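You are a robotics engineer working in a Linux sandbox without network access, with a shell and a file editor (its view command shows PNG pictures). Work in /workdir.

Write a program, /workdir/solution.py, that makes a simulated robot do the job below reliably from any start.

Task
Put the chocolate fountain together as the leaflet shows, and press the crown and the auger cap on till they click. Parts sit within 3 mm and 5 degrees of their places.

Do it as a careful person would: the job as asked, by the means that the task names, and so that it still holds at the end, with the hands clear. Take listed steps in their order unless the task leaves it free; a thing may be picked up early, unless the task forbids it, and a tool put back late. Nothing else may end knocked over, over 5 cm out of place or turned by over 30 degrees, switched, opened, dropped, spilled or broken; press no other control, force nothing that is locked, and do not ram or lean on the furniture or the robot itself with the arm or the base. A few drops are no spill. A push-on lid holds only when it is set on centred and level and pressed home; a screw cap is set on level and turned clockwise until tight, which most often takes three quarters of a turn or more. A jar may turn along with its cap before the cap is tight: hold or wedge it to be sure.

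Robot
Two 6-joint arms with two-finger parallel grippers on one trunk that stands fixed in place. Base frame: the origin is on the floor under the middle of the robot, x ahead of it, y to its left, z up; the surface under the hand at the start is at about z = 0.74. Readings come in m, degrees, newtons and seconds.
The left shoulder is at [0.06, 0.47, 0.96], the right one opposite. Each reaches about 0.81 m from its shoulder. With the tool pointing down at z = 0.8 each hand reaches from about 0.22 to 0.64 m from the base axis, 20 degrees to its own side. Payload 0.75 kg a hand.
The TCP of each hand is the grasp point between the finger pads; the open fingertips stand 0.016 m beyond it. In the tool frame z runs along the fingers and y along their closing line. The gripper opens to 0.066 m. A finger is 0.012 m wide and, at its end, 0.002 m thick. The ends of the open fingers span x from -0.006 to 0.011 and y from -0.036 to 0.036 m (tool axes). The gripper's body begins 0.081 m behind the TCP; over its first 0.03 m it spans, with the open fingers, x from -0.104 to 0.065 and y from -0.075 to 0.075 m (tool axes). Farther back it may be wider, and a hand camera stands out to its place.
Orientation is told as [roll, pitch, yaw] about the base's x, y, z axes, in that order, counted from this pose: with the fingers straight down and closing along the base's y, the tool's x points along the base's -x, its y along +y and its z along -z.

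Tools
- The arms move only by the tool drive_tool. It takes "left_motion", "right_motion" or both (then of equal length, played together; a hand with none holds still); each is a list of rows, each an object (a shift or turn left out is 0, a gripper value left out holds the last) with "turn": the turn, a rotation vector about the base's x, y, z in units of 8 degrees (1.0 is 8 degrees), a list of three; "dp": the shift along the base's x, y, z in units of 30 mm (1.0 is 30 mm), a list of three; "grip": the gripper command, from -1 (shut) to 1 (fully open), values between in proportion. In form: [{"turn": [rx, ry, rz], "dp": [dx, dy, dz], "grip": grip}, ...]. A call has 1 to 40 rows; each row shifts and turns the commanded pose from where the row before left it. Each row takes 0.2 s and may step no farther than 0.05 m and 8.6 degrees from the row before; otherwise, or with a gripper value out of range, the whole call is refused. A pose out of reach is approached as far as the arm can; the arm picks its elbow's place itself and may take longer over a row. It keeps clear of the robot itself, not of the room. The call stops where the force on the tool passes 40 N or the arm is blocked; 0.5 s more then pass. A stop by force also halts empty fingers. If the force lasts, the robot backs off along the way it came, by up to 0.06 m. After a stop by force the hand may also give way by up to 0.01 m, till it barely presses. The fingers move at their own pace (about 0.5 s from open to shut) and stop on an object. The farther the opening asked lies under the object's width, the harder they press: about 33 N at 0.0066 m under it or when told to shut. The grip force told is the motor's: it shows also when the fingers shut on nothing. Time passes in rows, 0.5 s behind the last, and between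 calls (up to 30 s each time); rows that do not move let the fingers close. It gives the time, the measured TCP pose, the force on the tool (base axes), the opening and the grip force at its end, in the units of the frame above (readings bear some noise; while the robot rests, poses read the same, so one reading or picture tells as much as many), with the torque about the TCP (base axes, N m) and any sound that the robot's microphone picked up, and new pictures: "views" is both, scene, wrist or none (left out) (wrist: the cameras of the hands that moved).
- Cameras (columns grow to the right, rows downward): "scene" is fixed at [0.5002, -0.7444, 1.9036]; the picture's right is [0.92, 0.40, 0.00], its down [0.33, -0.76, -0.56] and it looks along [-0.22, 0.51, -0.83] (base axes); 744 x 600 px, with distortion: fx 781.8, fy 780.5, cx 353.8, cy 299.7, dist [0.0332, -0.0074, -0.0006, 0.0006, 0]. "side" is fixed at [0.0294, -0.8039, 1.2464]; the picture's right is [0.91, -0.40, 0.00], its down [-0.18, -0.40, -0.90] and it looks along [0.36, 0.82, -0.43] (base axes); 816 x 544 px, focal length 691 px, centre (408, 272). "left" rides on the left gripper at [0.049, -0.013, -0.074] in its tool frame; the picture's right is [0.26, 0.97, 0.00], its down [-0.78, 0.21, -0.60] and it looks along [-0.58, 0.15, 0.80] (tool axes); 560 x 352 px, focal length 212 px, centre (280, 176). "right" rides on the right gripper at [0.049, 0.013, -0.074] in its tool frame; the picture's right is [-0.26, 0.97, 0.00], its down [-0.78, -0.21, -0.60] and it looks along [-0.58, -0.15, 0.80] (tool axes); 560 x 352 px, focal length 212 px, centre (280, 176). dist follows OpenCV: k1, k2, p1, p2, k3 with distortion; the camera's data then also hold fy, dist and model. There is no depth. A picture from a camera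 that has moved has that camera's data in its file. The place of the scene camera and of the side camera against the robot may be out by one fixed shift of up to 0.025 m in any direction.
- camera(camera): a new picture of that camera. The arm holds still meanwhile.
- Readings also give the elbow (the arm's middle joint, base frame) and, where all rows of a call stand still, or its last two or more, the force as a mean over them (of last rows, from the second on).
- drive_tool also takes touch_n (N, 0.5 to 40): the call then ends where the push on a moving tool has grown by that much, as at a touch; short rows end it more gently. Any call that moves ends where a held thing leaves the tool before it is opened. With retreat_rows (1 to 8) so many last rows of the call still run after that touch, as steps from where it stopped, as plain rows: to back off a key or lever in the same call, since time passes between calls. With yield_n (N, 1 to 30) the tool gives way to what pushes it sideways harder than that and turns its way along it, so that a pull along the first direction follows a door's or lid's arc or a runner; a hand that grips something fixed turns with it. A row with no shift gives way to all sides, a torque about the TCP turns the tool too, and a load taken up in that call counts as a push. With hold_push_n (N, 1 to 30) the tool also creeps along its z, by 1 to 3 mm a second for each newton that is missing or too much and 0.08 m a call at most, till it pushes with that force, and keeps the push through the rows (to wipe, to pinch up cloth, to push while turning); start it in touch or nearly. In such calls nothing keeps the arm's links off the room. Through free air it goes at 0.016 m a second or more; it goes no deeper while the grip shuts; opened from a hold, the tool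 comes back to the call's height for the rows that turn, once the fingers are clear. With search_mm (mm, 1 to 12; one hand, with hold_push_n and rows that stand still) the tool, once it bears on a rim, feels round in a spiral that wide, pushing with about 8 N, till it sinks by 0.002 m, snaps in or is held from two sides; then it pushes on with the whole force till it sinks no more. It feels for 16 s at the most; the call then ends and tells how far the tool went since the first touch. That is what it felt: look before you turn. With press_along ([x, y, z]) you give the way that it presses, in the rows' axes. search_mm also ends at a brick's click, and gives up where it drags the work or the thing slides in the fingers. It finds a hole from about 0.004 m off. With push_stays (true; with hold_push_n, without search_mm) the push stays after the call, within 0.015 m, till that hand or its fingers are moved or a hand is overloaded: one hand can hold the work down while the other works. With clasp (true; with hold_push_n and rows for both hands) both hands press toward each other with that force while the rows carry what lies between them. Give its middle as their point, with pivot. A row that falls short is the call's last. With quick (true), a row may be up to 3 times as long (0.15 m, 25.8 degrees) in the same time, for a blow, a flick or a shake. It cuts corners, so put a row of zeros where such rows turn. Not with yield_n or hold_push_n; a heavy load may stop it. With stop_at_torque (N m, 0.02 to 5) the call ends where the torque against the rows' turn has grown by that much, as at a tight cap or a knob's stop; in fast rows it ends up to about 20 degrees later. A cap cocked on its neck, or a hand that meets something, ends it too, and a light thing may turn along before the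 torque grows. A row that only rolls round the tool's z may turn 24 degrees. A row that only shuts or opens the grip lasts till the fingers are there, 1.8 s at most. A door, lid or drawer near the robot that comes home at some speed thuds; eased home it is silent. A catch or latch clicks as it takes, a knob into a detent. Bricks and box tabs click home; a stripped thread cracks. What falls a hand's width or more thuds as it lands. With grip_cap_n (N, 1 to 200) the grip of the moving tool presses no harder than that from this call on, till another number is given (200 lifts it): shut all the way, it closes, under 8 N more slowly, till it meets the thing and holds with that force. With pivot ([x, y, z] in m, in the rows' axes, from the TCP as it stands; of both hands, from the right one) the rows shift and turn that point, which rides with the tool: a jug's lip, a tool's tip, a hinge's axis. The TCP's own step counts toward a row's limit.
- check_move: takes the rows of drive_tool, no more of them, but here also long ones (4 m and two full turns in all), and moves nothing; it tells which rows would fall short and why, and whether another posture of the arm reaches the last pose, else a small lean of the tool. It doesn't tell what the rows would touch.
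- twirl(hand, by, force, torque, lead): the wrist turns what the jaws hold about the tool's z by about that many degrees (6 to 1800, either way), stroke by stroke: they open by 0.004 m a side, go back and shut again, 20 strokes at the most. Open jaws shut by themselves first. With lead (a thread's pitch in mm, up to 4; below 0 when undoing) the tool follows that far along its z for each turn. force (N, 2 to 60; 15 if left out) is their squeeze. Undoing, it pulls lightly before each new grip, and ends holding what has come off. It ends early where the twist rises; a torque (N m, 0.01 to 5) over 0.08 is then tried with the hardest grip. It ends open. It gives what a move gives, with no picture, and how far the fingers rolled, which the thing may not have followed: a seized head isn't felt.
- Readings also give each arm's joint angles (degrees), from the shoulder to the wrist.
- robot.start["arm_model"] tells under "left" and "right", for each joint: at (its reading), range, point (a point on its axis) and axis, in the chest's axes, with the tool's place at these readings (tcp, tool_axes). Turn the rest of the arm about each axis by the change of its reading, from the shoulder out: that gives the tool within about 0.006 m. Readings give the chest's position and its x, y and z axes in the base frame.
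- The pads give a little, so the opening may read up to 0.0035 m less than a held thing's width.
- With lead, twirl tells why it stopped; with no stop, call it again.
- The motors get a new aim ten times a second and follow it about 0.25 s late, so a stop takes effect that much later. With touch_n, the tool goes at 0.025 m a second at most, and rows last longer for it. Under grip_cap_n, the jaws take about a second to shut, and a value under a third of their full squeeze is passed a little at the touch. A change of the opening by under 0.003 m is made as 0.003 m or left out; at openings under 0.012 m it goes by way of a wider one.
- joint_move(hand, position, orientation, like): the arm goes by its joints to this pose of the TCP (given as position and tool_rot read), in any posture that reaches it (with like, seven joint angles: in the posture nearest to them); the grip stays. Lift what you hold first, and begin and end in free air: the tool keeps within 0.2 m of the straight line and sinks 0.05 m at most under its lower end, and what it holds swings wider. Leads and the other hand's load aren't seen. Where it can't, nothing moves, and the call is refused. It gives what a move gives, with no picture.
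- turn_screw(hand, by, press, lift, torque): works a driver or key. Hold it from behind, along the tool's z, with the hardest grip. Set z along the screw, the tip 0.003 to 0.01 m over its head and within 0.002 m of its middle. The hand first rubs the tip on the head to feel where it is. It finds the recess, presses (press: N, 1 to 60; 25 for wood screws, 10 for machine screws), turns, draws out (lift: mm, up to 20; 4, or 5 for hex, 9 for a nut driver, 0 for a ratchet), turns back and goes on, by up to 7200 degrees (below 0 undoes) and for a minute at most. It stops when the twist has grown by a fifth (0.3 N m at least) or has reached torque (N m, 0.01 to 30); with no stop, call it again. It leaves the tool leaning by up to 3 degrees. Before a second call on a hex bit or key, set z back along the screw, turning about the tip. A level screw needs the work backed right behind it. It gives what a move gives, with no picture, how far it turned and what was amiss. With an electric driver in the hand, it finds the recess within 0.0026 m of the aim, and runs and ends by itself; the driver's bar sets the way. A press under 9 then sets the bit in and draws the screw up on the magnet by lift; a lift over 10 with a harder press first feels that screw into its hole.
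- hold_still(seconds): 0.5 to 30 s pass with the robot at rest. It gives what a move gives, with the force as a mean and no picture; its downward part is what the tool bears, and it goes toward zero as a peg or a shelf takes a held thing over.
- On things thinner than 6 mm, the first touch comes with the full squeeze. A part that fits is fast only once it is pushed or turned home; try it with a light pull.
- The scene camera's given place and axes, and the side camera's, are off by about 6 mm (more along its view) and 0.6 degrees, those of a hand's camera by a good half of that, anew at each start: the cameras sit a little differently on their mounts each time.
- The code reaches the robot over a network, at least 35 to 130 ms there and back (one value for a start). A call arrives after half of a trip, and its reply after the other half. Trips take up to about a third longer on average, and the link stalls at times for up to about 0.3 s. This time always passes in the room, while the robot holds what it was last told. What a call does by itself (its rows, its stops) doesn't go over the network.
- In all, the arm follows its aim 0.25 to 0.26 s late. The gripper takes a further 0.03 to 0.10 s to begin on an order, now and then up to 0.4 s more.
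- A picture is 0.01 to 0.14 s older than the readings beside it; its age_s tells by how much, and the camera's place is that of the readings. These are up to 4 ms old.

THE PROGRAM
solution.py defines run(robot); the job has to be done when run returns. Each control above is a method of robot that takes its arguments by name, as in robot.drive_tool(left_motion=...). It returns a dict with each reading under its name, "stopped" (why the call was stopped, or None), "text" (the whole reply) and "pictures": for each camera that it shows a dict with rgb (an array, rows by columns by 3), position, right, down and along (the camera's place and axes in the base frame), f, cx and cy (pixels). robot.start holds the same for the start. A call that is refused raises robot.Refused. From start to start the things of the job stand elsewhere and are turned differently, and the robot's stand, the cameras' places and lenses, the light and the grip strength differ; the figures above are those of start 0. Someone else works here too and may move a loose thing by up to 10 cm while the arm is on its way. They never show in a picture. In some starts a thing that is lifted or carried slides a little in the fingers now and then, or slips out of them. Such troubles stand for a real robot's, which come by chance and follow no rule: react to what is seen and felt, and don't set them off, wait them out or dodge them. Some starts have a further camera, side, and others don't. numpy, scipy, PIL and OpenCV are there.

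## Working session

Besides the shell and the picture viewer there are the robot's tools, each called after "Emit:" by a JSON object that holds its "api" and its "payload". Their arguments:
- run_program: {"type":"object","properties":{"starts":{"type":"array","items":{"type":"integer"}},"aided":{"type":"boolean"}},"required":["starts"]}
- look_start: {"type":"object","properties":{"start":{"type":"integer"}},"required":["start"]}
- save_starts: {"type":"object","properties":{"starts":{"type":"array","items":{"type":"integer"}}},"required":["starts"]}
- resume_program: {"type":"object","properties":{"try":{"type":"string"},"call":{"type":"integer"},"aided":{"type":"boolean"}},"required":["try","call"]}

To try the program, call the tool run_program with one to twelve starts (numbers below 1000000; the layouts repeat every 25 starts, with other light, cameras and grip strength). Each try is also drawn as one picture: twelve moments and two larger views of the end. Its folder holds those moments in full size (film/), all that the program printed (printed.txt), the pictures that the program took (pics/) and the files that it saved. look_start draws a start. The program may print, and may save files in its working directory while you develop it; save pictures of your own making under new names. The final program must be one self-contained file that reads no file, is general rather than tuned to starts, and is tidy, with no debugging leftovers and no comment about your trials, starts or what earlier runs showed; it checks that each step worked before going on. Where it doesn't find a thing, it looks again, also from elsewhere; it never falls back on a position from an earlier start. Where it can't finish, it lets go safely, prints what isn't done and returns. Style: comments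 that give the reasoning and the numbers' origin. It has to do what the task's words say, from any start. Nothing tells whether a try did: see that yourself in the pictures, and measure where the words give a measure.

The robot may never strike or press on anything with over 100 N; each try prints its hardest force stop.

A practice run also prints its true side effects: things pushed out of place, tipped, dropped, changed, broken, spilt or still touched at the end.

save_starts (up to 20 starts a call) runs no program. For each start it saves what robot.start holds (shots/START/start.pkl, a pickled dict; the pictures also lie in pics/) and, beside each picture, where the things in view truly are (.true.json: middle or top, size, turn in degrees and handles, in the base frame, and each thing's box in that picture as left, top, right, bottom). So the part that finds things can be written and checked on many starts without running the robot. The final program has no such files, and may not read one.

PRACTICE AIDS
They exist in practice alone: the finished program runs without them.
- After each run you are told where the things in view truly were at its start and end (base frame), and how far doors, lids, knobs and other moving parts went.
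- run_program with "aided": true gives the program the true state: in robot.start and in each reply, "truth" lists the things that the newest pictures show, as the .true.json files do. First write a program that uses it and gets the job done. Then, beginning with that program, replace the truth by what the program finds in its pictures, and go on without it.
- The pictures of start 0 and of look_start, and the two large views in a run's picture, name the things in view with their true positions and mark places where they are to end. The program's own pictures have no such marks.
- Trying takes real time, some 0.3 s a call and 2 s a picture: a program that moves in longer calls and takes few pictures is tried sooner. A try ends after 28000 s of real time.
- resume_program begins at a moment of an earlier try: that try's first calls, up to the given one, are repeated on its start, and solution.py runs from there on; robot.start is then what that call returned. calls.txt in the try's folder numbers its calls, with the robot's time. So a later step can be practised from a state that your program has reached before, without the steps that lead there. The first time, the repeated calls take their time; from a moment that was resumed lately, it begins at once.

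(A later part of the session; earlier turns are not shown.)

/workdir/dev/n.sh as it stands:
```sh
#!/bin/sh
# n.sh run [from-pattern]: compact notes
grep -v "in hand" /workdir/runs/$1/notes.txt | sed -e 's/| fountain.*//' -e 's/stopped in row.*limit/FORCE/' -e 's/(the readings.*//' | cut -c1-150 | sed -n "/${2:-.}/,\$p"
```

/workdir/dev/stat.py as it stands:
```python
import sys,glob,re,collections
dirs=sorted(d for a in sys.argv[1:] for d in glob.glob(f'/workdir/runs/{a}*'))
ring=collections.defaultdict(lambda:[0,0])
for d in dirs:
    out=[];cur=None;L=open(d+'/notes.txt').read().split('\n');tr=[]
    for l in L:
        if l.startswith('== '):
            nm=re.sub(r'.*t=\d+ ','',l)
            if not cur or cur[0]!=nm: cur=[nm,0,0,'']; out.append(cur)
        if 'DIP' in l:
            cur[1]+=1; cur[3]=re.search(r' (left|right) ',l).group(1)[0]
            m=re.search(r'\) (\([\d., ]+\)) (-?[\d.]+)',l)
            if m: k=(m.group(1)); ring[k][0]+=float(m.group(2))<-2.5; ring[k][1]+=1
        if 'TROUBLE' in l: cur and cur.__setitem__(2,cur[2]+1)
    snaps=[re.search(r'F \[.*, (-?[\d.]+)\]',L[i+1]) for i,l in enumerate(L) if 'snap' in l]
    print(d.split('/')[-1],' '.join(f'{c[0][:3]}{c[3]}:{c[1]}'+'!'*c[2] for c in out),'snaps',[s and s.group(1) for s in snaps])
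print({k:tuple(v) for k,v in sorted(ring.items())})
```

Emit:
{"api": "run_program", "payload": {"starts": [16,17,19,21,22,23,24,29,30,34,45,50], "aided": true}}

```text
start 16: the program ran to its end; ended at 743 s after 484 calls; force stops 0; side effects: none; picture: runs/026_start16/film.png
truly, at the start (base frame, m): fountain base middle [0.485, 0.05, 0.791], turned -90.0 degrees; auger bearing middle [0.353, 0.127, 0.744], turned 108.0 degrees; fountain auger middle [0.519, 0.207, 0.829], turned -80.0 degrees; fountain tower middle [0.425, 0.414, 0.824], turned -177.0 degrees; large tier middle [0.529, -0.161, 0.755], turned -84.0 degrees; tier spacer middle [0.48, 0.28, 0.746], turned 10.0 degrees; medium tier middle [0.362, -0.247, 0.755], turned -75.0 degrees; tier spacer middle [0.329, -0.137, 0.746], turned 72.0 degrees; small tier middle [0.358, 0.32, 0.755], turned 148.0 degrees; fountain crown middle [0.444, -0.37, 0.751], turned -73.0 degrees; auger cap middle [0.335, -0.002, 0.75], turned -110.0 degrees; leaflet middle [0.676, 0.265, 0.873], turned 90.0 degrees; leaflet middle [0.714, -0.181, 0.873], turned -88.0 degrees
truly, at the end (base frame, m): fountain base middle [0.485, 0.05, 0.791], turned -90.0 degrees; auger bearing middle [0.485, 0.05, 0.822], turned 69.0 degrees; fountain auger middle [0.485, 0.05, 0.915], turned -95.0 degrees; fountain tower middle [0.485, 0.049, 0.89], turned 146.0 degrees; large tier middle [0.486, 0.049, 0.861], turned -68.0 degrees; tier spacer middle [0.486, 0.049, 0.882], turned -40.0 degrees; medium tier middle [0.486, 0.05, 0.903], turned -60.0 degrees; tier spacer middle [0.486, 0.05, 0.924], turned 81.0 degrees; small tier middle [0.485, 0.049, 0.945], turned 131.0 degrees; fountain crown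 middle [0.485, 0.049, 0.975], turned -22.0 degrees; auger cap middle [0.485, 0.05, 1.002], turned -112.0 degrees; carousel post middle [0.564, -0.451, 0.819], turned -90.0 degrees; carousel spindle middle [0.564, -0.52, 0.832], turned -90.0 degrees; carousel post middle [0.564, -0.589, 0.819], turned -90.0 degrees
Step 5: the spacer is not where it was.

start 17: the program ran to its end; ended at 730 s after 449 calls; force stops 0; side effects: none; picture: runs/026_start17/film.png
truly, at the start (base frame, m): fountain base middle [0.362, 0.064, 0.791], turned -101.0 degrees; auger bearing middle [0.299, -0.078, 0.744], turned -160.0 degrees; fountain auger middle [0.365, 0.234, 0.829], turned -79.0 degrees; fountain tower middle [0.416, 0.383, 0.824], turned 72.0 degrees; large tier middle [0.397, -0.161, 0.755], turned -87.0 degrees; tier spacer middle [0.258, 0.246, 0.746], turned 8.0 degrees; medium tier middle [0.276, -0.332, 0.755], turned -169.0 degrees; tier spacer middle [0.253, -0.203, 0.746], turned -55.0 degrees; small tier middle [0.283, 0.322, 0.755], turned 179.0 degrees; fountain crown middle [0.393, -0.327, 0.751], turned -87.0 degrees; auger cap middle [0.428, -0.067, 0.75], turned 167.0 degrees; leaflet middle [0.602, -0.181, 0.873], turned -88.0 degrees; leaflet middle [0.576, 0.265, 0.873], turned 90.0 degrees
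truly, at the end (base frame, m): fountain base middle [0.362, 0.064, 0.791], turned -101.0 degrees; auger bearing middle [0.363, 0.064, 0.822], turned 173.0 degrees; fountain auger middle [0.362, 0.063, 0.915], turned -95.0 degrees; fountain tower middle [0.362, 0.063, 0.89], turned 1.0 degrees; large tier middle [0.363, 0.064, 0.861], turned -73.0 degrees; tier spacer middle [0.363, 0.063, 0.882], turned 46.0 degrees; medium tier middle [0.363, 0.063, 0.903], turned 142.0 degrees; tier spacer middle [0.362, 0.063, 0.924], turned -94.0 degrees; small tier middle [0.363, 0.063, 0.945], turned -141.0 degrees; fountain crown middle [0.362, 0.063, 0.975], turned -47.0 degrees; auger cap middle [0.362, 0.063, 1.002], turned 168.0 degrees; carousel post middle [0.464, -0.451, 0.819], turned -90.0 degrees; carousel spindle middle [0.464, -0.52, 0.832], turned -90.0 degrees; carousel post middle [0.464, -0.589, 0.819], turned -90.0 degrees; carousel candle middle [0.516, -0.451, 0.778], turned -90.0 degrees; carousel candle middle [0.516, -0.497, 0.778], turned -90.0 degrees

start 19: the program ran to its end; ended at 1236 s after 856 calls; force stops 0; side effects: none; picture: runs/026_start19/film.png
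truly, at the start (base frame, m): fountain base middle [0.36, -0.028, 0.791], turned -91.0 degrees; auger bearing middle [0.428, 0.197, 0.744], turned 93.0 degrees; fountain auger middle [0.399, 0.108, 0.829], turned -66.0 degrees; fountain tower middle [0.367, 0.242, 0.824], turned -172.0 degrees; large tier middle [0.419, -0.196, 0.755], turned -90.0 degrees; tier spacer middle [0.302, 0.11, 0.746], turned -77.0 degrees; medium tier middle [0.276, -0.298, 0.755], turned -3.0 degrees; tier spacer middle [0.317, -0.192, 0.746], turned -165.0 degrees; small tier middle [0.374, 0.357, 0.755], turned 25.0 degrees; fountain crown middle [0.436, -0.371, 0.751], turned -20.0 degrees; auger cap middle [0.239, -0.413, 0.75], turned 86.0 degrees; leaflet middle [0.597, -0.239, 0.873], turned -91.0 degrees; carousel post middle [0.464, -0.501, 0.819], turned -90.0 degrees; carousel candle middle [0.516, -0.501, 0.778], turned -90.0 degrees; leaflet middle [0.576, 0.215, 0.873], turned 90.0 degrees; carousel spindle middle [0.464, -0.57, 0.832], turned -90.0 degrees
truly, at the end (base frame, m): fountain base middle [0.36, -0.028, 0.791], turned -91.0 degrees; fountain auger middle [0.361, -0.027, 0.915], turned -74.0 degrees; fountain tower middle [0.36, -0.028, 0.89], turned 166.0 degrees; large tier middle [0.361, -0.028, 0.861], turned -76.0 degrees; tier spacer middle [0.361, -0.029, 0.882], turned -79.0 degrees; medium tier middle [0.361, -0.028, 0.903], turned -60.0 degrees; tier spacer middle [0.36, -0.028, 0.924], turned -158.0 degrees; small tier middle [0.361, -0.028, 0.945], turned -20.0 degrees; fountain crown middle [0.362, -0.026, 0.98], turned 20.0 degrees; auger cap middle [0.239, -0.413, 0.75], turned 86.0 degrees; carousel post middle [0.464, -0.501, 0.819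], turned -90.0 degrees; carousel spindle middle [0.464, -0.57, 0.832], turned -90.0 degrees; carousel candle middle [0.516, -0.501, 0.778], turned -90.0 degrees; carousel post middle [0.464, -0.639, 0.819], turned -90.0 degrees; carousel candle middle [0.516, -0.547, 0.778], turned -90.0 degrees; parts block middle [0.49, -0.57, 0.75], turned 90.0 degrees
Step 9: the right arm was stopped (stopped in row 6 (right hand): the held thing left the tool; the commanded pose is now the measured one).
Step 9: the crown is not to be seen.
Step 9: the crown is not to be seen.
Step 9: the crown is not to be seen.
Step 9: the crown is not to be seen.
Step 9: the crown is not to be seen.
Step 9: the crown is not to be seen.
Step 9: the crown is not to be seen.
Not done: crown, cap.

start 21: the program ran to its end; ended at 1028 s after 645 calls; force stops 3, the hardest at 40 N; side effects: none; picture: runs/026_start21/film.png
truly, at the start (base frame, m): fountain base middle [0.517, 0.024, 0.791], turned -86.0 degrees; auger bearing middle [0.366, 0.023, 0.744], turned -10.0 degrees; fountain auger middle [0.536, 0.151, 0.829], turned -124.0 degrees; fountain tower middle [0.566, 0.301, 0.824], turned 102.0 degrees; large tier middle [0.545, -0.163, 0.755], turned -90.0 degrees; tier spacer middle [0.409, 0.177, 0.746], turned 154.0 degrees; medium tier middle [0.412, -0.311, 0.755], turned 89.0 degrees; tier spacer middle [0.391, -0.185, 0.746], turned 131.0 degrees; small tier middle [0.486, 0.332, 0.755], turned -83.0 degrees; fountain crown middle [0.533, -0.313, 0.751], turned -34.0 degrees; auger cap middle [0.366, 0.066, 0.75], turned -11.0 degrees
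truly, at the end (base frame, m): fountain base middle [0.517, 0.024, 0.791], turned -86.0 degrees; auger bearing middle [0.518, 0.024, 0.822], turned 21.0 degrees; fountain auger middle [0.517, 0.024, 0.915], turned -133.0 degrees; fountain tower middle [0.518, 0.024, 0.89], turned 85.0 degrees; large tier middle [0.519, 0.024, 0.861], turned -76.0 degrees; tier spacer middle [0.519, 0.024, 0.924], turned -156.0 degrees; medium tier middle [0.519, 0.024, 0.903], turned 112.0 degrees; tier spacer middle [0.519, 0.024, 0.882], turned 137.0 degrees; small tier middle [0.518, 0.025, 0.945], turned -112.0 degrees; fountain crown middle [0.518, 0.024, 0.975], turned -6.0 degrees; auger cap middle [0.517, 0.024, 1.002], turned -1.0 degrees; carousel post middle [0.614, -0.501, 0.819], turned -90.0 degrees
Step 1: the left arm was stopped (stopped in row 6 (left hand): the force on the tool passed its limit at 40 N (the readings are from after the stop); the commanded pose is now the measured one).
Step 1: the left arm was stopped (stopped in row 6 (left hand): the force on the tool passed its limit at 40 N (the readings are from after the stop); the commanded pose is now the measured one).
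Step 1: the left arm was stopped (stopped in row 1 (left hand): the force on the tool passed its limit at 40 N (the readings are from after the stop); the commanded pose is now the measured one).
Step 5: the fingers didn't close well on the spacer.

start 22: the program ran to its end; ended at 673 s after 456 calls; force stops 0; side effects: none; picture: runs/026_start22/film.png
truly, at the start (base frame, m): fountain base middle [0.473, -0.047, 0.791], turned -88.0 degrees; auger bearing middle [0.352, 0.07, 0.744], turned 3.0 degrees; fountain auger middle [0.412, 0.091, 0.829], turned -82.0 degrees; fountain tower middle [0.502, 0.149, 0.824], turned 112.0 degrees; large tier middle [0.509, -0.232, 0.755], turned -82.0 degrees; tier spacer middle [0.377, 0.16, 0.746], turned -1.0 degrees; medium tier middle [0.364, -0.368, 0.755], turned -106.0 degrees; tier spacer middle [0.395, -0.199, 0.746], turned 143.0 degrees; small tier middle [0.511, 0.306, 0.755], turned 153.0 degrees; fountain crown middle [0.472, -0.352, 0.751], turned 112.0 degrees; auger cap middle [0.465, 0.089, 0.75], turned -16.0 degrees; leaflet middle [0.676, 0.165, 0.873], turned 90.0 degrees; leaflet middle [0.71, -0.286, 0.873], turned -94.0 degrees
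truly, at the end (base frame, m): fountain base middle [0.473, -0.047, 0.791], turned -88.0 degrees; auger bearing middle [0.473, -0.048, 0.822], turned -9.0 degrees; fountain auger middle [0.472, -0.047, 0.915], turned -96.0 degrees; fountain tower middle [0.473, -0.047, 0.89], turned 96.0 degrees; large tier middle [0.473, -0.047, 0.861], turned -64.0 degrees; tier spacer middle [0.473, -0.047, 0.924], turned -9.0 degrees; medium tier middle [0.472, -0.048, 0.903], turned -79.0 degrees; tier spacer middle [0.473, -0.047, 0.882], turned 151.0 degrees; small tier middle [0.473, -0.048, 0.945], turned 91.0 degrees; fountain crown middle [0.473, -0.047, 0.975], turned 143.0 degrees; auger cap middle [0.472, -0.047, 1.002], turned -24.0 degrees; carousel post middle [0.564, -0.551, 0.819], turned -90.0 degrees; carousel spindle middle [0.564, -0.62, 0.832], turned -90.0 degrees

start 23: the program ran to its end; ended at 1119 s after 772 calls; force stops 2, the hardest at 40 N; side effects: cf tip on the floor; picture: runs/026_start23/film.png
truly, at the start (base frame, m): fountain base middle [0.415, 0.029, 0.791], turned -87.0 degrees; auger bearing middle [0.54, 0.242, 0.744], turned 41.0 degrees; fountain auger middle [0.437, 0.161, 0.829], turned -121.0 degrees; fountain tower middle [0.498, 0.411, 0.824], turned -179.0 degrees; large tier middle [0.509, -0.16, 0.755], turned -93.0 degrees; tier spacer middle [0.512, 0.314, 0.746], turned -45.0 degrees; medium tier middle [0.357, -0.25, 0.755], turned -87.0 degrees; tier spacer middle [0.322, 0.172, 0.746], turned -2.0 degrees; small tier middle [0.381, 0.309, 0.755], turned 140.0 degrees; fountain crown middle [0.535, -0.28, 0.751], turned -82.0 degrees; auger cap middle [0.316, -0.151, 0.75], turned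 97.0 degrees; leaflet middle [0.676, 0.265, 0.873], turned 90.0 degrees; leaflet middle [0.703, -0.185, 0.873], turned -85.0 degrees; carousel post middle [0.564, -0.451, 0.819], turned -90.0 degrees
truly, at the end (base frame, m): fountain base middle [0.415, 0.029, 0.791], turned -87.0 degrees; fountain auger middle [0.415, 0.029, 0.915], turned -151.0 degrees; fountain tower middle [0.415, 0.029, 0.89], turned 139.0 degrees; large tier middle [0.416, 0.03, 0.861], turned -71.0 degrees; tier spacer middle [0.415, 0.029, 0.924], turned -48.0 degrees; medium tier middle [0.415, 0.029, 0.903], turned -70.0 degrees; tier spacer middle [0.415, 0.029, 0.882], turned -5.0 degrees; small tier middle [0.416, 0.029, 0.945], turned 115.0 degrees; fountain crown middle [0.415, 0.029, 0.975], turned -17.0 degrees; auger cap middle [-0.036, -0.51, 0.015], turned -67.0 degrees; carousel post middle [0.566, -0.451, 0.819], turned -90.0 degrees; carousel spindle middle [0.569, -0.518, 0.832], turned -91.0 degrees; carousel candle middle [0.618, -0.451, 0.778], turned -90.0 degrees; leaflet middle [0.386, -0.77, 0.873], turned 90.0 degrees
Step 10: the right arm was stopped (stopped in row 6 (right hand): the held thing left the tool; the commanded pose is now the measured one).
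Step 10: the cap is not where it was.
Step 10: the cap is not where it was.
Step 10: the cap is not where it was.
Step 10: the cap is not where it was.
Step 10: the cap is not where it was.
Step 10: the right arm was stopped (stopped in row 34 (right hand): the force on the tool passed its limit at 40 N (the readings are from after the stop); the commanded pose is now the measured one).
Step 10: the right arm was stopped (stopped in row 34 (right hand): the force on the tool passed its limit at 40 N (the readings are from after the stop); the commanded pose is now the measured one).
Not done: cap.

start 24: the program ran to its end; ended at 774 s after 523 calls; force stops 1, the hardest at 40 N; side effects: none; picture: runs/026_start24/film.png
truly, at the start (base frame, m): fountain base middle [0.385, -0.05, 0.791], turned -90.0 degrees; auger bearing middle [0.315, 0.091, 0.744], turned 144.0 degrees; fountain auger middle [0.442, 0.097, 0.829], turned -74.0 degrees; fountain tower middle [0.244, 0.248, 0.824], turned 35.0 degrees; large tier middle [0.415, -0.241, 0.755], turned -94.0 degrees; tier spacer middle [0.362, 0.241, 0.746], turned -90.0 degrees; medium tier middle [0.278, -0.392, 0.755], turned 88.0 degrees; tier spacer middle [0.308, -0.231, 0.746], turned 106.0 degrees; small tier middle [0.348, 0.328, 0.755], turned 34.0 degrees; fountain crown middle [0.404, -0.437, 0.751], turned -90.0 degrees; auger cap middle [0.277, 0.038, 0.75], turned -145.0 degrees; leaflet middle [0.576, 0.165, 0.873], turned 90.0 degrees; leaflet middle [0.591, -0.267, 0.873], turned -89.0 degrees; carousel post middle [0.464, -0.551, 0.819], turned -90.0 degrees
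truly, at the end (base frame, m): fountain base middle [0.366, -0.109, 0.791], turned -28.0 degrees; auger bearing middle [0.366, -0.108, 0.822], turned -175.0 degrees; fountain auger middle [0.365, -0.108, 0.915], turned -27.0 degrees; fountain tower middle [0.366, -0.108, 0.89], turned 3.0 degrees; large tier middle [0.366, -0.109, 0.861], turned -76.0 degrees; tier spacer middle [0.367, -0.108, 0.924], turned -160.0 degrees; medium tier middle [0.366, -0.108, 0.903], turned 59.0 degrees; tier spacer middle [0.365, -0.108, 0.882], turned 113.0 degrees; small tier middle [0.366, -0.108, 0.945], turned 1.0 degrees; fountain crown middle [0.366, -0.108, 0.975], turned -48.0 degrees; auger cap middle [0.365, -0.108, 1.002], turned -114.0 degrees; carousel post middle [0.464, -0.551, 0.819], turned -90.0 degrees; carousel spindle middle [0.464, -0.62, 0.832], turned -90.0 degrees; carousel candle middle [0.516, -0.551, 0.778], turned -90.0 degrees; carousel post middle [0.464, -0.689, 0.819], turned -90.0 degrees; carousel candle middle [0.516, -0.597, 0.778], turned -90.0 degrees
Step 3: the right arm was stopped (stopped in row 10 (right hand): the force on the tool passed its limit at 40 N (the readings are from after the stop); the commanded pose is now the measured one).
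Step 3: the right arm was stopped (out of reach).

start 29: the program ran to its end; ended at 722 s after 476 calls; force stops 0; side effects: none; picture: runs/026_start29/film.png
truly, at the start (base frame, m): fountain base middle [0.444, 0.043, 0.791], turned -88.0 degrees; auger bearing middle [0.544, 0.274, 0.744], turned -146.0 degrees; fountain auger middle [0.47, 0.159, 0.829], turned -74.0 degrees; fountain tower middle [0.462, 0.356, 0.824], turned 4.0 degrees; large tier middle [0.453, -0.115, 0.755], turned -88.0 degrees; tier spacer middle [0.345, 0.222, 0.746], turned 69.0 degrees; medium tier middle [0.386, -0.254, 0.755], turned -56.0 degrees; tier spacer middle [0.543, -0.345, 0.746], turned -120.0 degrees; small tier middle [0.458, 0.266, 0.755], turned 105.0 degrees; fountain crown middle [0.515, -0.238, 0.751], turned 89.0 degrees; auger cap middle [0.319, -0.142, 0.75], turned -177.0 degrees; leaflet middle [0.696, -0.171, 0.873], turned -87.0 degrees; carousel post middle [0.564, -0.451, 0.819], turned -90.0 degrees; carousel spindle middle [0.564, -0.52, 0.832], turned -90.0 degrees; carousel candle middle [0.616, -0.451, 0.778], turned -90.0 degrees; leaflet middle [0.676, 0.265, 0.873], turned 90.0 degrees
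truly, at the end (base frame, m): fountain base middle [0.444, 0.043, 0.791], turned -88.0 degrees; fountain auger middle [0.445, 0.044, 0.915], turned -94.0 degrees; fountain tower middle [0.445, 0.043, 0.89], turned -34.0 degrees; large tier middle [0.445, 0.044, 0.861], turned -78.0 degrees; tier spacer middle [0.445, 0.044, 0.882], turned 60.0 degrees; medium tier middle [0.445, 0.043, 0.903], turned -32.0 degrees; tier spacer middle [0.445, 0.044, 0.924], turned -55.0 degrees; small tier middle [0.444, 0.043, 0.945], turned 84.0 degrees; fountain crown middle [0.445, 0.043, 0.975], turned 132.0 degrees; auger cap middle [0.445, 0.044, 1.002], turned -157.0 degrees; carousel post middle [0.564, -0.451, 0.819], turned -90.0 degrees; carousel spindle middle [0.564, -0.52, 0.832], turned -90.0 degrees

start 30: the program ran to its end; ended at 971 s after 579 calls; force stops 0; side effects: none; picture: runs/026_start30/film.png
truly, at the start (base frame, m): fountain base middle [0.379, -0.145, 0.791], turned -91.0 degrees; auger bearing middle [0.413, 0.025, 0.744], turned -139.0 degrees; fountain auger middle [0.323, -0.026, 0.829], turned -96.0 degrees; fountain tower middle [0.425, 0.179, 0.824], turned -175.0 degrees; large tier middle [0.386, -0.339, 0.755], turned -96.0 degrees; tier spacer middle [0.312, 0.239, 0.746], turned -29.0 degrees; medium tier middle [0.28, -0.516, 0.755], turned -7.0 degrees; tier spacer middle [0.242, -0.406, 0.746], turned -168.0 degrees; small tier middle [0.307, 0.127, 0.755], turned 154.0 degrees; fountain crown middle [0.433, -0.497, 0.751], turned -8.0 degrees; auger cap middle [0.234, -0.018, 0.75], turned 173.0 degrees; leaflet middle [0.588, -0.376, 0.873], turned -89.0 degrees; leaflet middle [0.576, 0.065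, 0.873], turned 90.0 degrees; carousel post middle [0.464, -0.651, 0.819], turned -90.0 degrees; carousel candle middle [0.516, -0.651, 0.778], turned -90.0 degrees; carousel spindle middle [0.464, -0.72, 0.832], turned -90.0 degrees
truly, at the end (base frame, m): fountain base middle [0.379, -0.145, 0.791], turned -91.0 degrees; fountain auger middle [0.379, -0.145, 0.915], turned -108.0 degrees; fountain tower middle [0.38, -0.145, 0.89], turned 161.0 degrees; large tier middle [0.381, -0.144, 0.861], turned -71.0 degrees; tier spacer middle [0.381, -0.144, 0.924], turned 1.0 degrees; medium tier middle [0.38, -0.145, 0.903], turned -43.0 degrees; tier spacer middle [0.38, -0.144, 0.882], turned 19.0 degrees; small tier middle [0.38, -0.144, 0.945], turned 131.0 degrees; fountain crown middle [0.38, -0.145, 0.975], turned 44.0 degrees; auger cap middle [0.379, -0.145, 1.002], turned 67.0 degrees; leaflet middle [0.588, -0.376, 0.873], turned -89.0 degrees; carousel post middle [0.464, -0.651, 0.819], turned -90.0 degrees; carousel spindle middle [0.464, -0.72, 0.832], turned -90.0 degrees; carousel candle middle [0.516, -0.651, 0.778], turned -90.0 degrees
Step 2: the fountain is not where it was.

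start 34: the program ran to its end; ended at 646 s after 429 calls; force stops 0; side effects: none; picture: runs/026_start34/film.png
truly, at the start (base frame, m): fountain base middle [0.385, -0.1, 0.791], turned -90.0 degrees; auger bearing middle [0.252, 0.028, 0.744], turned -106.0 degrees; fountain auger middle [0.344, 0.073, 0.829], turned -112.0 degrees; fountain tower middle [0.29, 0.208, 0.824], turned -98.0 degrees; large tier middle [0.394, -0.28, 0.755], turned -98.0 degrees; tier spacer middle [0.367, 0.155, 0.746], turned 85.0 degrees; medium tier middle [0.317, -0.451, 0.755], turned 177.0 degrees; tier spacer middle [0.251, -0.287, 0.746], turned -132.0 degrees; small tier middle [0.324, 0.301, 0.755], turned -19.0 degrees; fountain crown middle [0.419, -0.389, 0.751], turned 176.0 degrees; auger cap middle [0.259, -0.119, 0.75], turned 25.0 degrees; leaflet middle [0.59, -0.33, 0.873], turned -89.0 degrees; leaflet middle [0.576, 0.115, 0.873], turned 90.0 degrees; carousel post middle [0.464, -0.601, 0.819], turned -90.0 degrees; carousel candle middle [0.516, -0.601, 0.778], turned -90.0 degrees; carousel spindle middle [0.464, -0.67, 0.832], turned -90.0 degrees
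truly, at the end (base frame, m): fountain base middle [0.385, -0.1, 0.791], turned -90.0 degrees; auger bearing middle [0.385, -0.1, 0.822], turned -155.0 degrees; fountain auger middle [0.385, -0.1, 0.915], turned -129.0 degrees; fountain tower middle [0.386, -0.1, 0.89], turned -107.0 degrees; large tier middle [0.386, -0.1, 0.861], turned -78.0 degrees; tier spacer middle [0.386, -0.101, 0.882], turned 71.0 degrees; medium tier middle [0.385, -0.099, 0.903], turned -134.0 degrees; tier spacer middle [0.386, -0.1, 0.924], turned 173.0 degrees; small tier middle [0.386, -0.1, 0.945], turned -3.0 degrees; fountain crown middle [0.386, -0.1, 0.975], turned -147.0 degrees; auger cap middle [0.385, -0.1, 1.002], turned 111.0 degrees; carousel post middle [0.464, -0.601, 0.819], turned -90.0 degrees; leaflet middle [0.59, -0.33, 0.873], turned -89.0 degrees; carousel spindle middle [0.464, -0.67, 0.832], turned -90.0 degrees; carousel candle middle [0.516, -0.601, 0.778], turned -90.0 degrees

start 45: the program ran to its end; ended at 706 s after 430 calls; force stops 0; side effects: none; picture: runs/026_start45/film.png
truly, at the start (base frame, m): fountain base middle [0.385, 0.0, 0.791], turned -90.0 degrees; auger bearing middle [0.222, 0.058, 0.744], turned 60.0 degrees; fountain auger middle [0.366, 0.158, 0.829], turned -69.0 degrees; fountain tower middle [0.298, 0.33, 0.824], turned 36.0 degrees; large tier middle [0.412, -0.173, 0.755], turned -96.0 degrees; tier spacer middle [0.41, 0.323, 0.746], turned 91.0 degrees; medium tier middle [0.277, -0.322, 0.755], turned -105.0 degrees; tier spacer middle [0.291, -0.203, 0.746], turned -93.0 degrees; small tier middle [0.298, 0.24, 0.755], turned -90.0 degrees; fountain crown middle [0.43, -0.315,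 0.751], turned -159.0 degrees; auger cap middle [0.243, -0.043, 0.75], turned -62.0 degrees; leaflet middle [0.576, 0.215, 0.873], turned 90.0 degrees; leaflet middle [0.607, -0.242, 0.873], turned -85.0 degrees
truly, at the end (base frame, m): fountain base middle [0.385, 0.0, 0.791], turned -90.0 degrees; auger bearing middle [0.385, 0.0, 0.822], turned 178.0 degrees; fountain auger middle [0.385, 0.0, 0.915], turned -78.0 degrees; fountain tower middle [0.386, 0.0, 0.89], turned -48.0 degrees; large tier middle [0.386, 0.001, 0.861], turned -81.0 degrees; tier spacer middle [0.387, -0.001, 0.882], turned 60.0 degrees; medium tier middle [0.386, 0.001, 0.903], turned -144.0 degrees; tier spacer middle [0.386, 0.0, 0.924], turned -129.0 degrees; small tier middle [0.386, 0.0, 0.945], turned -101.0 degrees; fountain crown middle [0.386, 0.0, 0.975], turned -84.0 degrees; auger cap middle [0.385, 0.0, 1.002], turned -148.0 degrees; carousel post middle [0.464, -0.501, 0.819], turned -90.0 degrees; carousel spindle middle [0.464, -0.57, 0.832], turned -90.0 degrees; carousel candle middle [0.516, -0.501, 0.778], turned -90.0 degrees; carousel post middle [0.464, -0.639, 0.819], turned -90.0 degrees; carousel candle middle [0.516, -0.547, 0.778], turned -90.0 degrees

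start 50: the program ran to its end; ended at 826 s after 508 calls; force stops 0; side effects: none; picture: runs/026_start50/film.png
truly, at the start (base frame, m): fountain base middle [0.361, 0.01, 0.791], turned -85.0 degrees; auger bearing middle [0.425, 0.183, 0.744], turned -55.0 degrees; fountain auger middle [0.359, 0.187, 0.829], turned -58.0 degrees; fountain tower middle [0.26, 0.336, 0.824], turned -78.0 degrees; large tier middle [0.405, -0.159, 0.755], turned -95.0 degrees; tier spacer middle [0.275, 0.191, 0.746], turned -179.0 degrees; medium tier middle [0.299, -0.335, 0.755], turned 154.0 degrees; tier spacer middle [0.301, -0.122, 0.746], turned -16.0 degrees; small tier middle [0.367, 0.343, 0.755], turned -112.0 degrees; fountain crown middle [0.426, -0.359, 0.751], turned 56.0 degrees; auger cap middle [0.405, -0.273, 0.75], turned -161.0 degrees; leaflet middle [0.576, 0.215, 0.873], turned 90.0 degrees; leaflet middle [0.584, -0.21, 0.873], turned -90.0 degrees
truly, at the end (base frame, m): fountain base middle [0.361, 0.01, 0.791], turned -85.0 degrees; fountain auger middle [0.361, 0.009, 0.915], turned -92.0 degrees; fountain tower middle [0.361, 0.009, 0.89], turned -176.0 degrees; large tier middle [0.36, 0.008, 0.861], turned -83.0 degrees; tier spacer middle [0.361, 0.009, 0.924], turned -136.0 degrees; medium tier middle [0.36, 0.009, 0.903], turned -178.0 degrees; tier spacer middle [0.361, 0.008, 0.882], turned -10.0 degrees; small tier middle [0.361, 0.008, 0.945], turned -147.0 degrees; fountain crown middle [0.361, 0.009, 0.975], turned 133.0 degrees; auger cap middle [0.361, 0.009, 1.002], turned -134.0 degrees; carousel post middle [0.464, -0.501, 0.819], turned -90.0 degrees; carousel spindle middle [0.464, -0.57,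 0.832], turned -90.0 degrees; carousel candle middle [0.516, -0.501, 0.778], turned -90.0 degrees; carousel post middle [0.464, -0.639, 0.819], turned -90.0 degrees; carousel candle middle [0.516, -0.547, 0.778], turned -90.0 degrees; parts block middle [0.49, -0.57, 0.75], turned 90.0 degrees
Step 1: the bearing is not where it was.
```

```bash
cd /workdir; python dev/stat.py 026; sh dev/n.sh 026_start19 "== .*crown" | head -40; echo; sh dev/n.sh 026_start23 "== .*cap" | head -60
```

```text
026_start16 beal:1 augl:1 towl:1 larr:1 spal:1! medr:1 spar:1 smal:1 cror:3 capl:1 snaps ['21.0', '24.0']
026_start17 bear:1 augl:2 towl:1 larr:1 spal:1 medr:1 spar:1 smal:1 cror:1 capr:1 snaps ['26.0', '24.0']
026_start19 beal:1 augr:1 towl:1 larr:1 spal:1 medr:1 spar:1 smal:1 cro:0!!!!!!!! snaps []
026_start21 beal:1!!! augl:1 towl:1 larr:1 spar:1! medr:1 spal:2 smal:1 cror:1 capl:1 snaps ['22.0', '17.0']
026_start22 beal:1 augr:1 towl:1 larr:1 spar:1 medr:1 spal:1 smal:1 cror:1 capl:1 snaps ['21.0', '28.0']
026_start23 beal:1 augl:1 towl:1 larr:1 spal:1 medr:1 spal:1 smal:1 cror:1 cap:0!!!!!!!! snaps ['23.0']
026_start24 beal:2 augl:1 towr:1!! larr:1 spar:1 medr:1 spal:1 smal:1 cror:1 capl:1 snaps ['27.0', '13.0']
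026_start29 beal:1 augl:1 towl:1 larr:1 spal:1 medr:1 spar:1 smal:1 cror:1 capl:1 snaps ['31.0', '18.0']
026_start30 beal:1 augl:1! towl:1 larr:1 spar:1 medr:1 spal:1 smar:1 cror:1 capr:1 snaps ['21.0', '31.0']
026_start34 bear:1 augr:1 towl:1 larr:1 spal:1 medr:1 spar:1 smal:1 cror:1 capr:1 snaps ['25.0', '18.0']
026_start45 beal:3 augl:1 towl:1 larr:1 spal:1 medr:1 spar:1 smal:1 cror:1 capr:1 snaps ['33.0', '25.0']
026_start50 beal:1! augr:1 towl:1 larr:1 spar:1 medr:1 spal:1 smal:1 cror:1 capr:1 snaps ['25.0', '20.0']
{}
== [call 383] t=556 crown
  pick crown right 20.0 [35.0, 0.0, 0.0] room 29.6 at [435.7, -371.0, 740.0]
  hover moved [-0.3, 0.1, -0.2] 0.85/204
    settle z 20 x1 [0.0, -0.7, 0.2]
  see  [-1.6, 1.5, 269.6] [0.6, 1.1] true [-1.0, 2.0, 269.0] tilt 1 0.85/258 0.80/103 
  !! drive_tool stopped in row 6 (right hand): the held thing left the tool; the commanded pose is now the measured one None
  TROUBLE the right arm was stopped (stopped in row 6 (right hand): the held thing left the tool; the commanded pose is now the measured one) 0.75/721
-- recover [call 403]
  locate True 14 views 0.69/3877 base [359.5, -26.6, 740.0] [('cap', 0.75)] offsets [[0.1, -0.0, -0.1, 0.5, 1.5, 2.1], [0.5, 0.4, -0.1, -0.9, -0.5, -3
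  locate True 26 views 0.69/6579 base [359.4, -26.7, 740.0] [('cap', 0.72)] offsets [[0.1, -0.0, -0.1, 0.5, 1.5, 2.0], [0.7, 0.4, -0.1, -1.0, -0.5, -3
== [call 468] t=683 crown
  TROUBLE the crown is not to be seen 0.69/6579
-- recover [call 468]
  locate True 14 views 0.68/3937 base [360.0, -26.6, 740.0] [('cap', 0.77)] offsets [[0.1, -0.0, -0.1, 0.6, 1.4, 2.0], [0.6, 0.3, -0.1, -1.1, -0.6, -3
  locate True 26 views 0.69/6644 base [359.2, -26.8, 740.0] [('cap', 0.74)] offsets [[0.0, -0.0, -0.1, 0.5, 1.4, 2.0], [0.7, 0.3, 0.0, -1.0, -0.5, -3.
== [call 532] t=773 crown
  TROUBLE the crown is not to be seen 0.69/6644
-- recover [call 532]
  locate True 14 views 0.69/3921 base [359.8, -26.6, 740.1] [('cap', 0.76)] offsets [[0.0, -0.0, -0.0, 0.5, 1.4, 1.9], [0.6, 0.3, 0.0, -1.0, -0.7, -3.
  locate True 26 views 0.69/6650 base [359.0, -26.7, 740.1] [('cap', 0.73)] offsets [[0.0, -0.0, -0.0, 0.5, 1.4, 1.9], [0.7, 0.3, 0.1, -1.0, -0.6, -3.
== [call 596] t=864 crown
  TROUBLE the crown is not to be seen 0.69/6650
-- recover [call 596]
  locate True 14 views 0.68/3927 base [359.6, -26.9, 740.1] [('cap', 0.77)] offsets [[-0.0, -0.1, -0.0, 0.6, 1.4, 1.9], [0.7, 0.2, 0.1, -1.1, -0.6, -3
  locate True 26 views 0.68/6658 base [359.0, -27.0, 740.1] [('cap', 0.75)] offsets [[-0.0, -0.1, 0.0, 0.5, 1.4, 1.9], [0.7, 0.2, 0.1, -1.1, -0.6, -3.
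== [call 660] t=953 crown
  TROUBLE the crown is not to be seen 0.68/6658
-- recover [call 660]
  locate True 14 views 0.68/3934 base [359.5, -26.8, 740.1] [('cap', 0.77)] offsets [[0.0, -0.1, 0.0, 0.6, 1.4, 1.8], [0.7, 0.2, 0.1, -1.1, -0.7, -3.0
  locate True 26 views 0.69/6629 base [358.7, -26.8, 740.0] [('cap', 0.74)] offsets [[-0.0, -0.0, 0.0, 0.5, 1.4, 1.8], [0.7, 0.2, 0.2, -1.1, -0.6, -2.
== [call 724] t=1042 crown
  TROUBLE the crown is not to be seen 0.69/6629
-- recover [call 724]
  locate True 14 views 0.68/3915 base [359.5, -26.8, 740.0] [('cap', 0.76)] offsets [[-0.0, -0.1, 0.0, 0.6, 1.4, 1.8], [0.7, 0.2, 0.2, -1.1, -0.7, -3.
  locate True 26 views 0.68/6623 base [358.8, -26.9, 740.0] [('cap', 0.74)] offsets [[-0.0, -0.0, 0.0, 0.5, 1.4, 1.8], [0.7, 0.2, 0.2, -1.0, -0.7, -3.
== [call 788] t=1132 crown
  TROUBLE the crown is not to be seen 0.68/6623
-- recover [call 788]
  locate True 14 views 0.68/3913 base [359.5, -26.7, 740.0] [('cap', 0.78)] offsets [[0.0, -0.1, 0.0, 0.5, 1.3, 2.0], [0.7, 0.2, 0.2, -1.0, -0.7, -3.0
  locate True 26 views 0.68/6639 base [358.7, -26.9, 739.9] [('cap', 0.74)] offsets [[-0.0, -0.1, 0.0, 0.5, 1.3, 1.9], [0.7, 0.2, 0.2, -1.0, -0.7, -2.

== [call 445] t=628 cap
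  pick cap right 15.0 [35.0, 0.0, 0.0] room 20.8 at [311.5, -152.1, 740.0]
  hover moved [-5.9, 12.6, 0.3] 0.79/47
    settle z 15 x1 [1.6, 0.1, 1.3]
  see  [-2.7, -3.5, 276.3] [0.5, -0.4] true [-2.0, -4.0, 274.1] tilt 1 0.82/67 0.74/13 
  !! drive_tool stopped in row 6 (right hand): the held thing left the tool; the commanded pose is now the measured one thud
  TROUBLE the right arm was stopped (stopped in row 6 (right hand): the held thing left the tool; the commanded pose is now the measured one) 0.77/519
-- recover [call 466]
  !! drive_tool None thud, thud
  locate True 14 views 0.75/4257 base [417.2, 25.6, 740.5] [] offsets [[-2.1, -0.0, -0.1, 3.3, -2.0, -0.8], [-2.5, -0.7, -0.0, 4.1, 3.3, 0.4]]
  locate True 26 views 0.75/7359 base [417.4, 26.0, 740.5] [('cap', 0.46)] offsets [[-2.0, 0.1, -0.1, 3.3, -2.1, -0.8], [-2.7, -0.6, 0.0, 4.2, 3.2, -0
== [call 531] t=748 cap
  pick cap right 15.0 [35.0, 0.0, -15.0] room 15.7 at [569.0, -613.5, 740.0]
  TROUBLE the cap is not where it was 0.23/47
-- recover [call 533]
  locate True 14 views 0.75/4371 base [419.3, 25.9, 740.0] [('cap', 0.44)] offsets [[-1.9, 0.1, -0.1, 3.4, -2.1, -0.9], [-2.8, -0.6, 0.1, 4.2, 3.1, 0.
== [call 570] t=810 cap
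  pick cap right 15.0 [35.0, 0.0, -15.0] room 15.7 at [571.9, -614.6, 740.0]
  TROUBLE the cap is not where it was 0.22/47
-- recover [call 572]
  locate True 14 views 0.75/4416 base [418.7, 26.0, 740.0] [('cap', 0.45)] offsets [[-1.9, 0.1, -0.1, 3.4, -2.1, -0.8], [-2.8, -0.6, 0.1, 4.2, 3.1, -0
== [call 609] t=866 cap
  pick cap right 15.0 [35.0, 0.0, 30.0] room 24.0 at [564.2, -534.3, 740.0]
  TROUBLE the cap is not where it was 0.27/46
-- recover [call 611]
  locate True 14 views 0.75/4340 base [419.8, 25.6, 740.0] [('cap', 0.45)] offsets [[-1.9, 0.1, -0.1, 3.4, -2.2, -0.8], [-2.9, -0.6, 0.1, 4.2, 3.1, 0.
== [call 649] t=923 cap
  pick cap right 15.0 [35.0, 0.0, -15.0] room 15.6 at [572.5, -615.3, 740.0]
  TROUBLE the cap is not where it was 0.24/47
-- recover [call 651]
  locate True 14 views 0.75/4330 base [420.1, 25.8, 740.0] [('cap', 0.44)] offsets [[-1.8, 0.2, -0.2, 3.4, -2.2, -0.8], [-2.9, -0.6, 0.1, 4.2, 3.0, 0.
== [call 688] t=980 cap
  pick cap right 15.0 [35.0, 0.0, -15.0] room 15.6 at [572.9, -615.7, 740.0]
  TROUBLE the cap is not where it was 0.24/47
-- recover [call 690]
  locate True 14 views 0.75/4338 base [420.2, 25.5, 740.0] [('cap', 0.44)] offsets [[-1.8, 0.2, -0.2, 3.4, -2.2, -0.8], [-2.9, -0.6, 0.1, 4.2, 3.1, 0.
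== [call 727] t=1036 cap
  pick cap right 15.0 [35.0, 0.0, -15.0] room 15.7 at [573.1, -614.8, 740.0]
  !! drive_tool FORCE at 40 N 
  TROUBLE the right arm was stopped (FORCE at 40 N 
-- recover [call 728]
  locate True 14 views 0.75/4248 base [419.8, 25.4, 740.0] [('cap', 0.44)] offsets [[-1.9, 0.2, -0.2, 3.3, -2.2, -0.8], [-2.9, -0.6, 0.1, 4.2, 3.1, 0.
== [call 765] t=1092 cap
  pick cap right 15.0 [35.0, 0.0, -15.0] room 15.7 at [573.1, -614.8, 740.0]
  !! drive_tool FORCE at 40 N 
  TROUBLE the right arm was stopped (FORCE at 40 N 
-- recover [call 766]
```

```bash
cd /workdir; sh dev/n.sh 026_start24 "== .*tower" | head -30; echo; sh dev/n.sh 026_start21 | head -50; echo;  sh dev/n.sh 026_start30 | head -50
```

```text
== [call 88] t=136 tower
  pick tower right 110.0 [60.0, 0.0, 0.0] room 19.7 at [245.6, 248.2, 740.0]
  hover moved [-0.1, 1.6, 0.7] 0.76/96
    settle z 111 x7 [1.5, -1.0, -1.9]
  !! drive_tool FORCE at 40 N 
  TROUBLE the right arm was stopped (FORCE at 40 N 
-- recover [call 105]
  TROUBLE the right arm was stopped (out of reach) 0.67/52
-- recover [call 108]
  set down at [245.5, 249.7, 740.7]
    settle z 6 x1 [0.5, 0.9, -0.8]
    down z -0 [0.4, 1.1, 2.6] F [1.4, -0.6, 2.5]
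  locate True 14 views 0.61/6301 base [367.8, -109.6, 740.2] [('sma', 0.78), ('tow', 0.77), ('spa', 0.73), ('cro', 0.73), ('lar', 0.72), ('med', 0.7),
== [call 159] t=229 tower
  pick tower right 110.0 [60.0, 0.0, 0.0] room 19.7 at [245.4, 251.9, 740.0]
  hover moved [1.3, 2.4, 0.7] 0.78/105
    settle z 111 x5 [1.3, -1.4, -0.6]
  see  [-0.4, -3.4, 281.5] [0.0, 0.4] true [-1.0, -3.0, 278.0] tilt 0 0.66/97 0.77/146 
    settle z 269 x1 [1.1, 0.1, -1.9]
    settle z 226 x1 [0.2, 1.2, -0.9]
  see  [-0.4, 1.5, 225.1] [-0.5, -0.0] true [-1.0, 0.0, 221.0] tilt 1 0.70/97 0.77/188 
    settle z 224 x1 [-0.2, -0.0, -0.2]
    down z 213 [-0.4, -0.9, -0.4] F [-0.8, 1.1, 2.6]
  DIP tower right [0, 0] -7.4
    down z 201 [0.1, 0.4, -0.0] F [0.7, 0.4, 1.3]
    down z 189 [0.0, -0.3, 0.1] F [-0.2, 0.6, 2.8]
    down z 177 [-0.2, 0.0, 0.7] F [0.8, 0.0, 1.8]
    down z 166 [-0.4, -0.6, -0.1] F [-0.7, -0.5, 2.0]
    down z 153 [-0.5, -0.4, 0.2] F [0.3, 0.4, 2.5]
    down z 142 [0.9, -0.3, 0.8] F [0.9, 0.7, 2.2]

-- recover [call 0]
  locate True 14 views 0.67/8584 base [522.3, 21.5, 740.2] [('med', 0.78), ('cap', 0.74), ('bea', 0.74), ('lar', 0.72), ('cro', 0.69), ('spa', 0.69), 
== [call 38] t=46 bearing
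  pick bearing left 8.0 [30.0, 0.0, -15.0] room 15.6 at [370.4, 21.0, 740.0]
  hover moved [2.1, -4.4, -0.0] 0.77/74
  !! drive_tool FORCE at 40 N 
  TROUBLE the left arm was stopped (FORCE at 40 N 
-- recover [call 45]
  locate True 14 views 0.67/8533 base [523.2, 21.3, 740.3] [('med', 0.77), ('bea', 0.73), ('lar', 0.73), ('cap', 0.72), ('spa', 0.7), ('cro', 0.69), (
== [call 82] t=126 bearing
  pick bearing left 8.0 [30.0, 0.0, -15.0] room 14.9 at [371.3, 21.1, 740.0]
  hover moved [1.8, -4.6, -0.0] 0.81/77
  !! drive_tool FORCE at 40 N 
  TROUBLE the left arm was stopped (FORCE at 40 N 
-- recover [call 89]
  locate True 14 views 0.67/8521 base [523.5, 21.1, 740.1] [('med', 0.78), ('bea', 0.74), ('lar', 0.72), ('cap', 0.71), ('spa', 0.71), ('cro', 0.7), (
== [call 126] t=206 bearing
  pick bearing left 8.0 [30.0, 0.0, -15.0] room 14.9 at [371.4, 20.9, 740.0]
  hover moved [1.7, -4.6, 0.1] 0.74/77
    settle z 8 x5 [-1.3, 2.0, 2.6]
  !! drive_tool FORCE at 40 N 
  TROUBLE the left arm was stopped (FORCE at 40 N 
-- recover [call 134]
  locate True 14 views 0.67/8496 base [523.6, 20.9, 740.1] [('med', 0.77), ('bea', 0.74), ('lar', 0.73), ('cap', 0.73), ('spa', 0.71), ('cro', 0.69), 
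== [call 171] t=284 bearing
  pick bearing left 8.0 [30.0, 0.0, -15.0] room 15.6 at [365.9, 14.8, 740.0]
  hover moved [1.2, -3.4, -0.0] 0.75/77
    settle z 8 x5 [1.7, -0.5, 2.7]
  see  [-3.5, 0.9, 102.2] [0.7, -0.3] true [-4.0, 2.0, 102.0] tilt 1 0.71/95 0.70/18 
    settle z 108 x2 [-0.2, 0.1, -2.3]
  see  [-0.1, 0.3, 105.7] [-0.0, 0.1] true [0.0, 1.0, 105.0] tilt 1 0.74/95 0.75/19 
    settle z 106 x5 [1.4, -0.5, -0.1]
    down z 95 [0.0, 0.0, 2.0] F [2.0, -2.2, 3.2]
  DIP bearing left [0, 0] -5.0
    down z 85 [0.2, 0.1, 2.2] F [3.2, -2.5, 3.4]
    down z 75 [0.9, -0.6, 3.5] F [1.9, -0.8, 5.6]
  released
  see  [0.4, -0.6, 77.5] [-0.8, -0.1] true [1.0, 0.0, 78.0] tilt 0 0.68/70 0.73/43 
== [call 201] t=350 auger
  pick auger left 100.0 [40.0, 0.0, 0.0] room 23.8 at [542.4, 147.6, 740.0]
  hover moved [-0.8, -0.2, -0.1] 0.61/253
    settle z 100 x2 [-0.9, -1.7, -0.2]
  see  [3.4, -2.5, 110.6] [-1.1, 0.9] true [2.0, -1.0, 110.0] tilt 2 0.72/290 0.63/211 
    settle z 108 x1 [0.8, -0.0, -0.3]
  see  [0.9, 0.2, 106.9] [0.0, 0.3] true [1.0, 1.0, 106.0] tilt 1 0.71/290 0.60/210 
    settle z 106 x4 [0.3, 0.0, 0.4]
    down z 95 [-0.1, -0.4, -0.4] F [2.3, -1.0, 2.3]
  DIP auger left [0, 0] -7.4
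    down z 83 [0.7, -1.3, 3.1] F [0.9, 0.3, 5.0]
  released

-- recover [call 0]
  locate True 14 views 0.65/7604 base [370.9, -144.2, 740.6] [('med', 0.7), ('lar', 0.7), ('bea', 0.68), ('cap', 0.67), ('sma', 0.66), ('spa', 0.65), 
== [call 37] t=44 bearing
  pick auger left 100.0 [40.0, 0.0, 0.0] room 31.7 at [314.6, -25.3, 740.0]
  hover moved [-0.3, -0.6, -0.1] 0.58/233
    settle z 100 x5 [2.0, 0.5, 0.2]
  set down at [430.0, 80.0, 740.0]
    settle z 5 x1 [0.7, 0.7, -0.7]
    down z -1 [0.7, 0.3, 0.1] F [0.2, -2.0, 2.0]
  pick bearing left 8.0 [40.0, 0.0, 45.0] room 15.0 at [405.2, 25.6, 740.0]
  hover moved [-0.2, -2.5, -0.3] 0.77/83
    settle z 8 x2 [-0.7, 0.5, -0.4]
  see  [2.2, -0.1, 109.2] [-0.7, -0.4] true [0.0, 3.0, 111.0] tilt 1 0.79/94 0.24/34 
    settle z 109 x2 [1.7, 1.0, -0.8]
  see  [1.2, 2.1, 108.5] [0.3, 0.1] true [0.0, 4.0, 109.0] tilt 0 0.79/98 0.36/32 
    settle z 107 x4 [0.4, -0.3, 0.3]
    down z 96 [1.0, -1.3, 3.4] F [1.7, -2.2, 3.9]
  DIP bearing left [0, 0] -3.6
    down z 87 [0.9, -1.6, 5.6] F [3.0, -4.3, 3.6]
    down z 81 [1.2, -1.3, 4.3] F [3.0, -4.3, 4.2]
    down z 74 [0.9, -1.3, 4.6] F [1.5, -0.7, 5.1]
  released
  see  [-0.3, 0.4, 77.6] [-0.7, 0.5] true [0.0, 1.0, 78.0] tilt 0 0.64/75 0.69/49 
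== [call 85] t=151 auger
  pick auger left 100.0 [45.0, 0.0, 45.0] room 14.7 at [430.7, 80.3, 740.6]
  hover moved [0.8, 1.5, -0.0] 0.65/262
    settle z 101 x1 [0.9, 0.9, -0.7]
  TROUBLE the fountain is not where it was 0.32/1062
-- recover [call 106]
  set down at [431.5, 81.8, 740.6]
    settle z 6 x2 [-1.2, -0.4, -0.4]
    down z -0 [-0.0, -1.0, 3.0] F [-0.1, -2.0, 4.8]
  locate True 14 views 0.67/7091 base [372.6, -145.0, 740.5] [('sma', 0.73), ('lar', 0.69), ('cap', 0.67), ('tow', 0.67), ('med', 0.67), ('spa', 0.63)
== [call 157] t=264 auger
  pick auger left 100.0 [45.0, 0.0, 45.0] room 13.2 at [434.3, 81.8, 740.0]
  hover moved [-2.7, -1.8, -0.2] 0.65/235
    settle z 100 x1 [0.3, -0.6, -1.6]
  see  [2.1, -1.5, 103.8] [0.2, 0.6] true [2.0, 1.0, 105.0] tilt 1 0.64/263 0.13/269 
    settle z 109 x2 [1.5, 0.3, 0.6]
  see  [0.9, 0.8, 109.1] [-0.3, 0.1] true [0.0, 2.0, 109.0] tilt 1 0.61/263 0.53/264 
    settle z 107 x5 [-0.7, -0.6, -2.4]
    down z 96 [-0.4, -0.4, 0.4] F [1.3, -3.1, 3.6]
  DIP auger left [0, 0] -6.6
    down z 84 [0.0, -0.9, 2.2] F [1.9, -2.0, 4.0]
  released
  see  [-0.5, 0.3, 84.7] [0.3, -0.5] true [0.0, 0.0, 86.0] tilt 0 0.60/238 0.49/285 
== [call 187] t=328 tower
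  pick tower left 90.0 [60.0, 0.0, 0.0] room 18.4 at [420.0, 178.6, 740.0]
  hover moved [-2.3, -1.3, -0.6] 0.73/128
    settle z 89 x1 [1.3, -0.5, -0.9]
```

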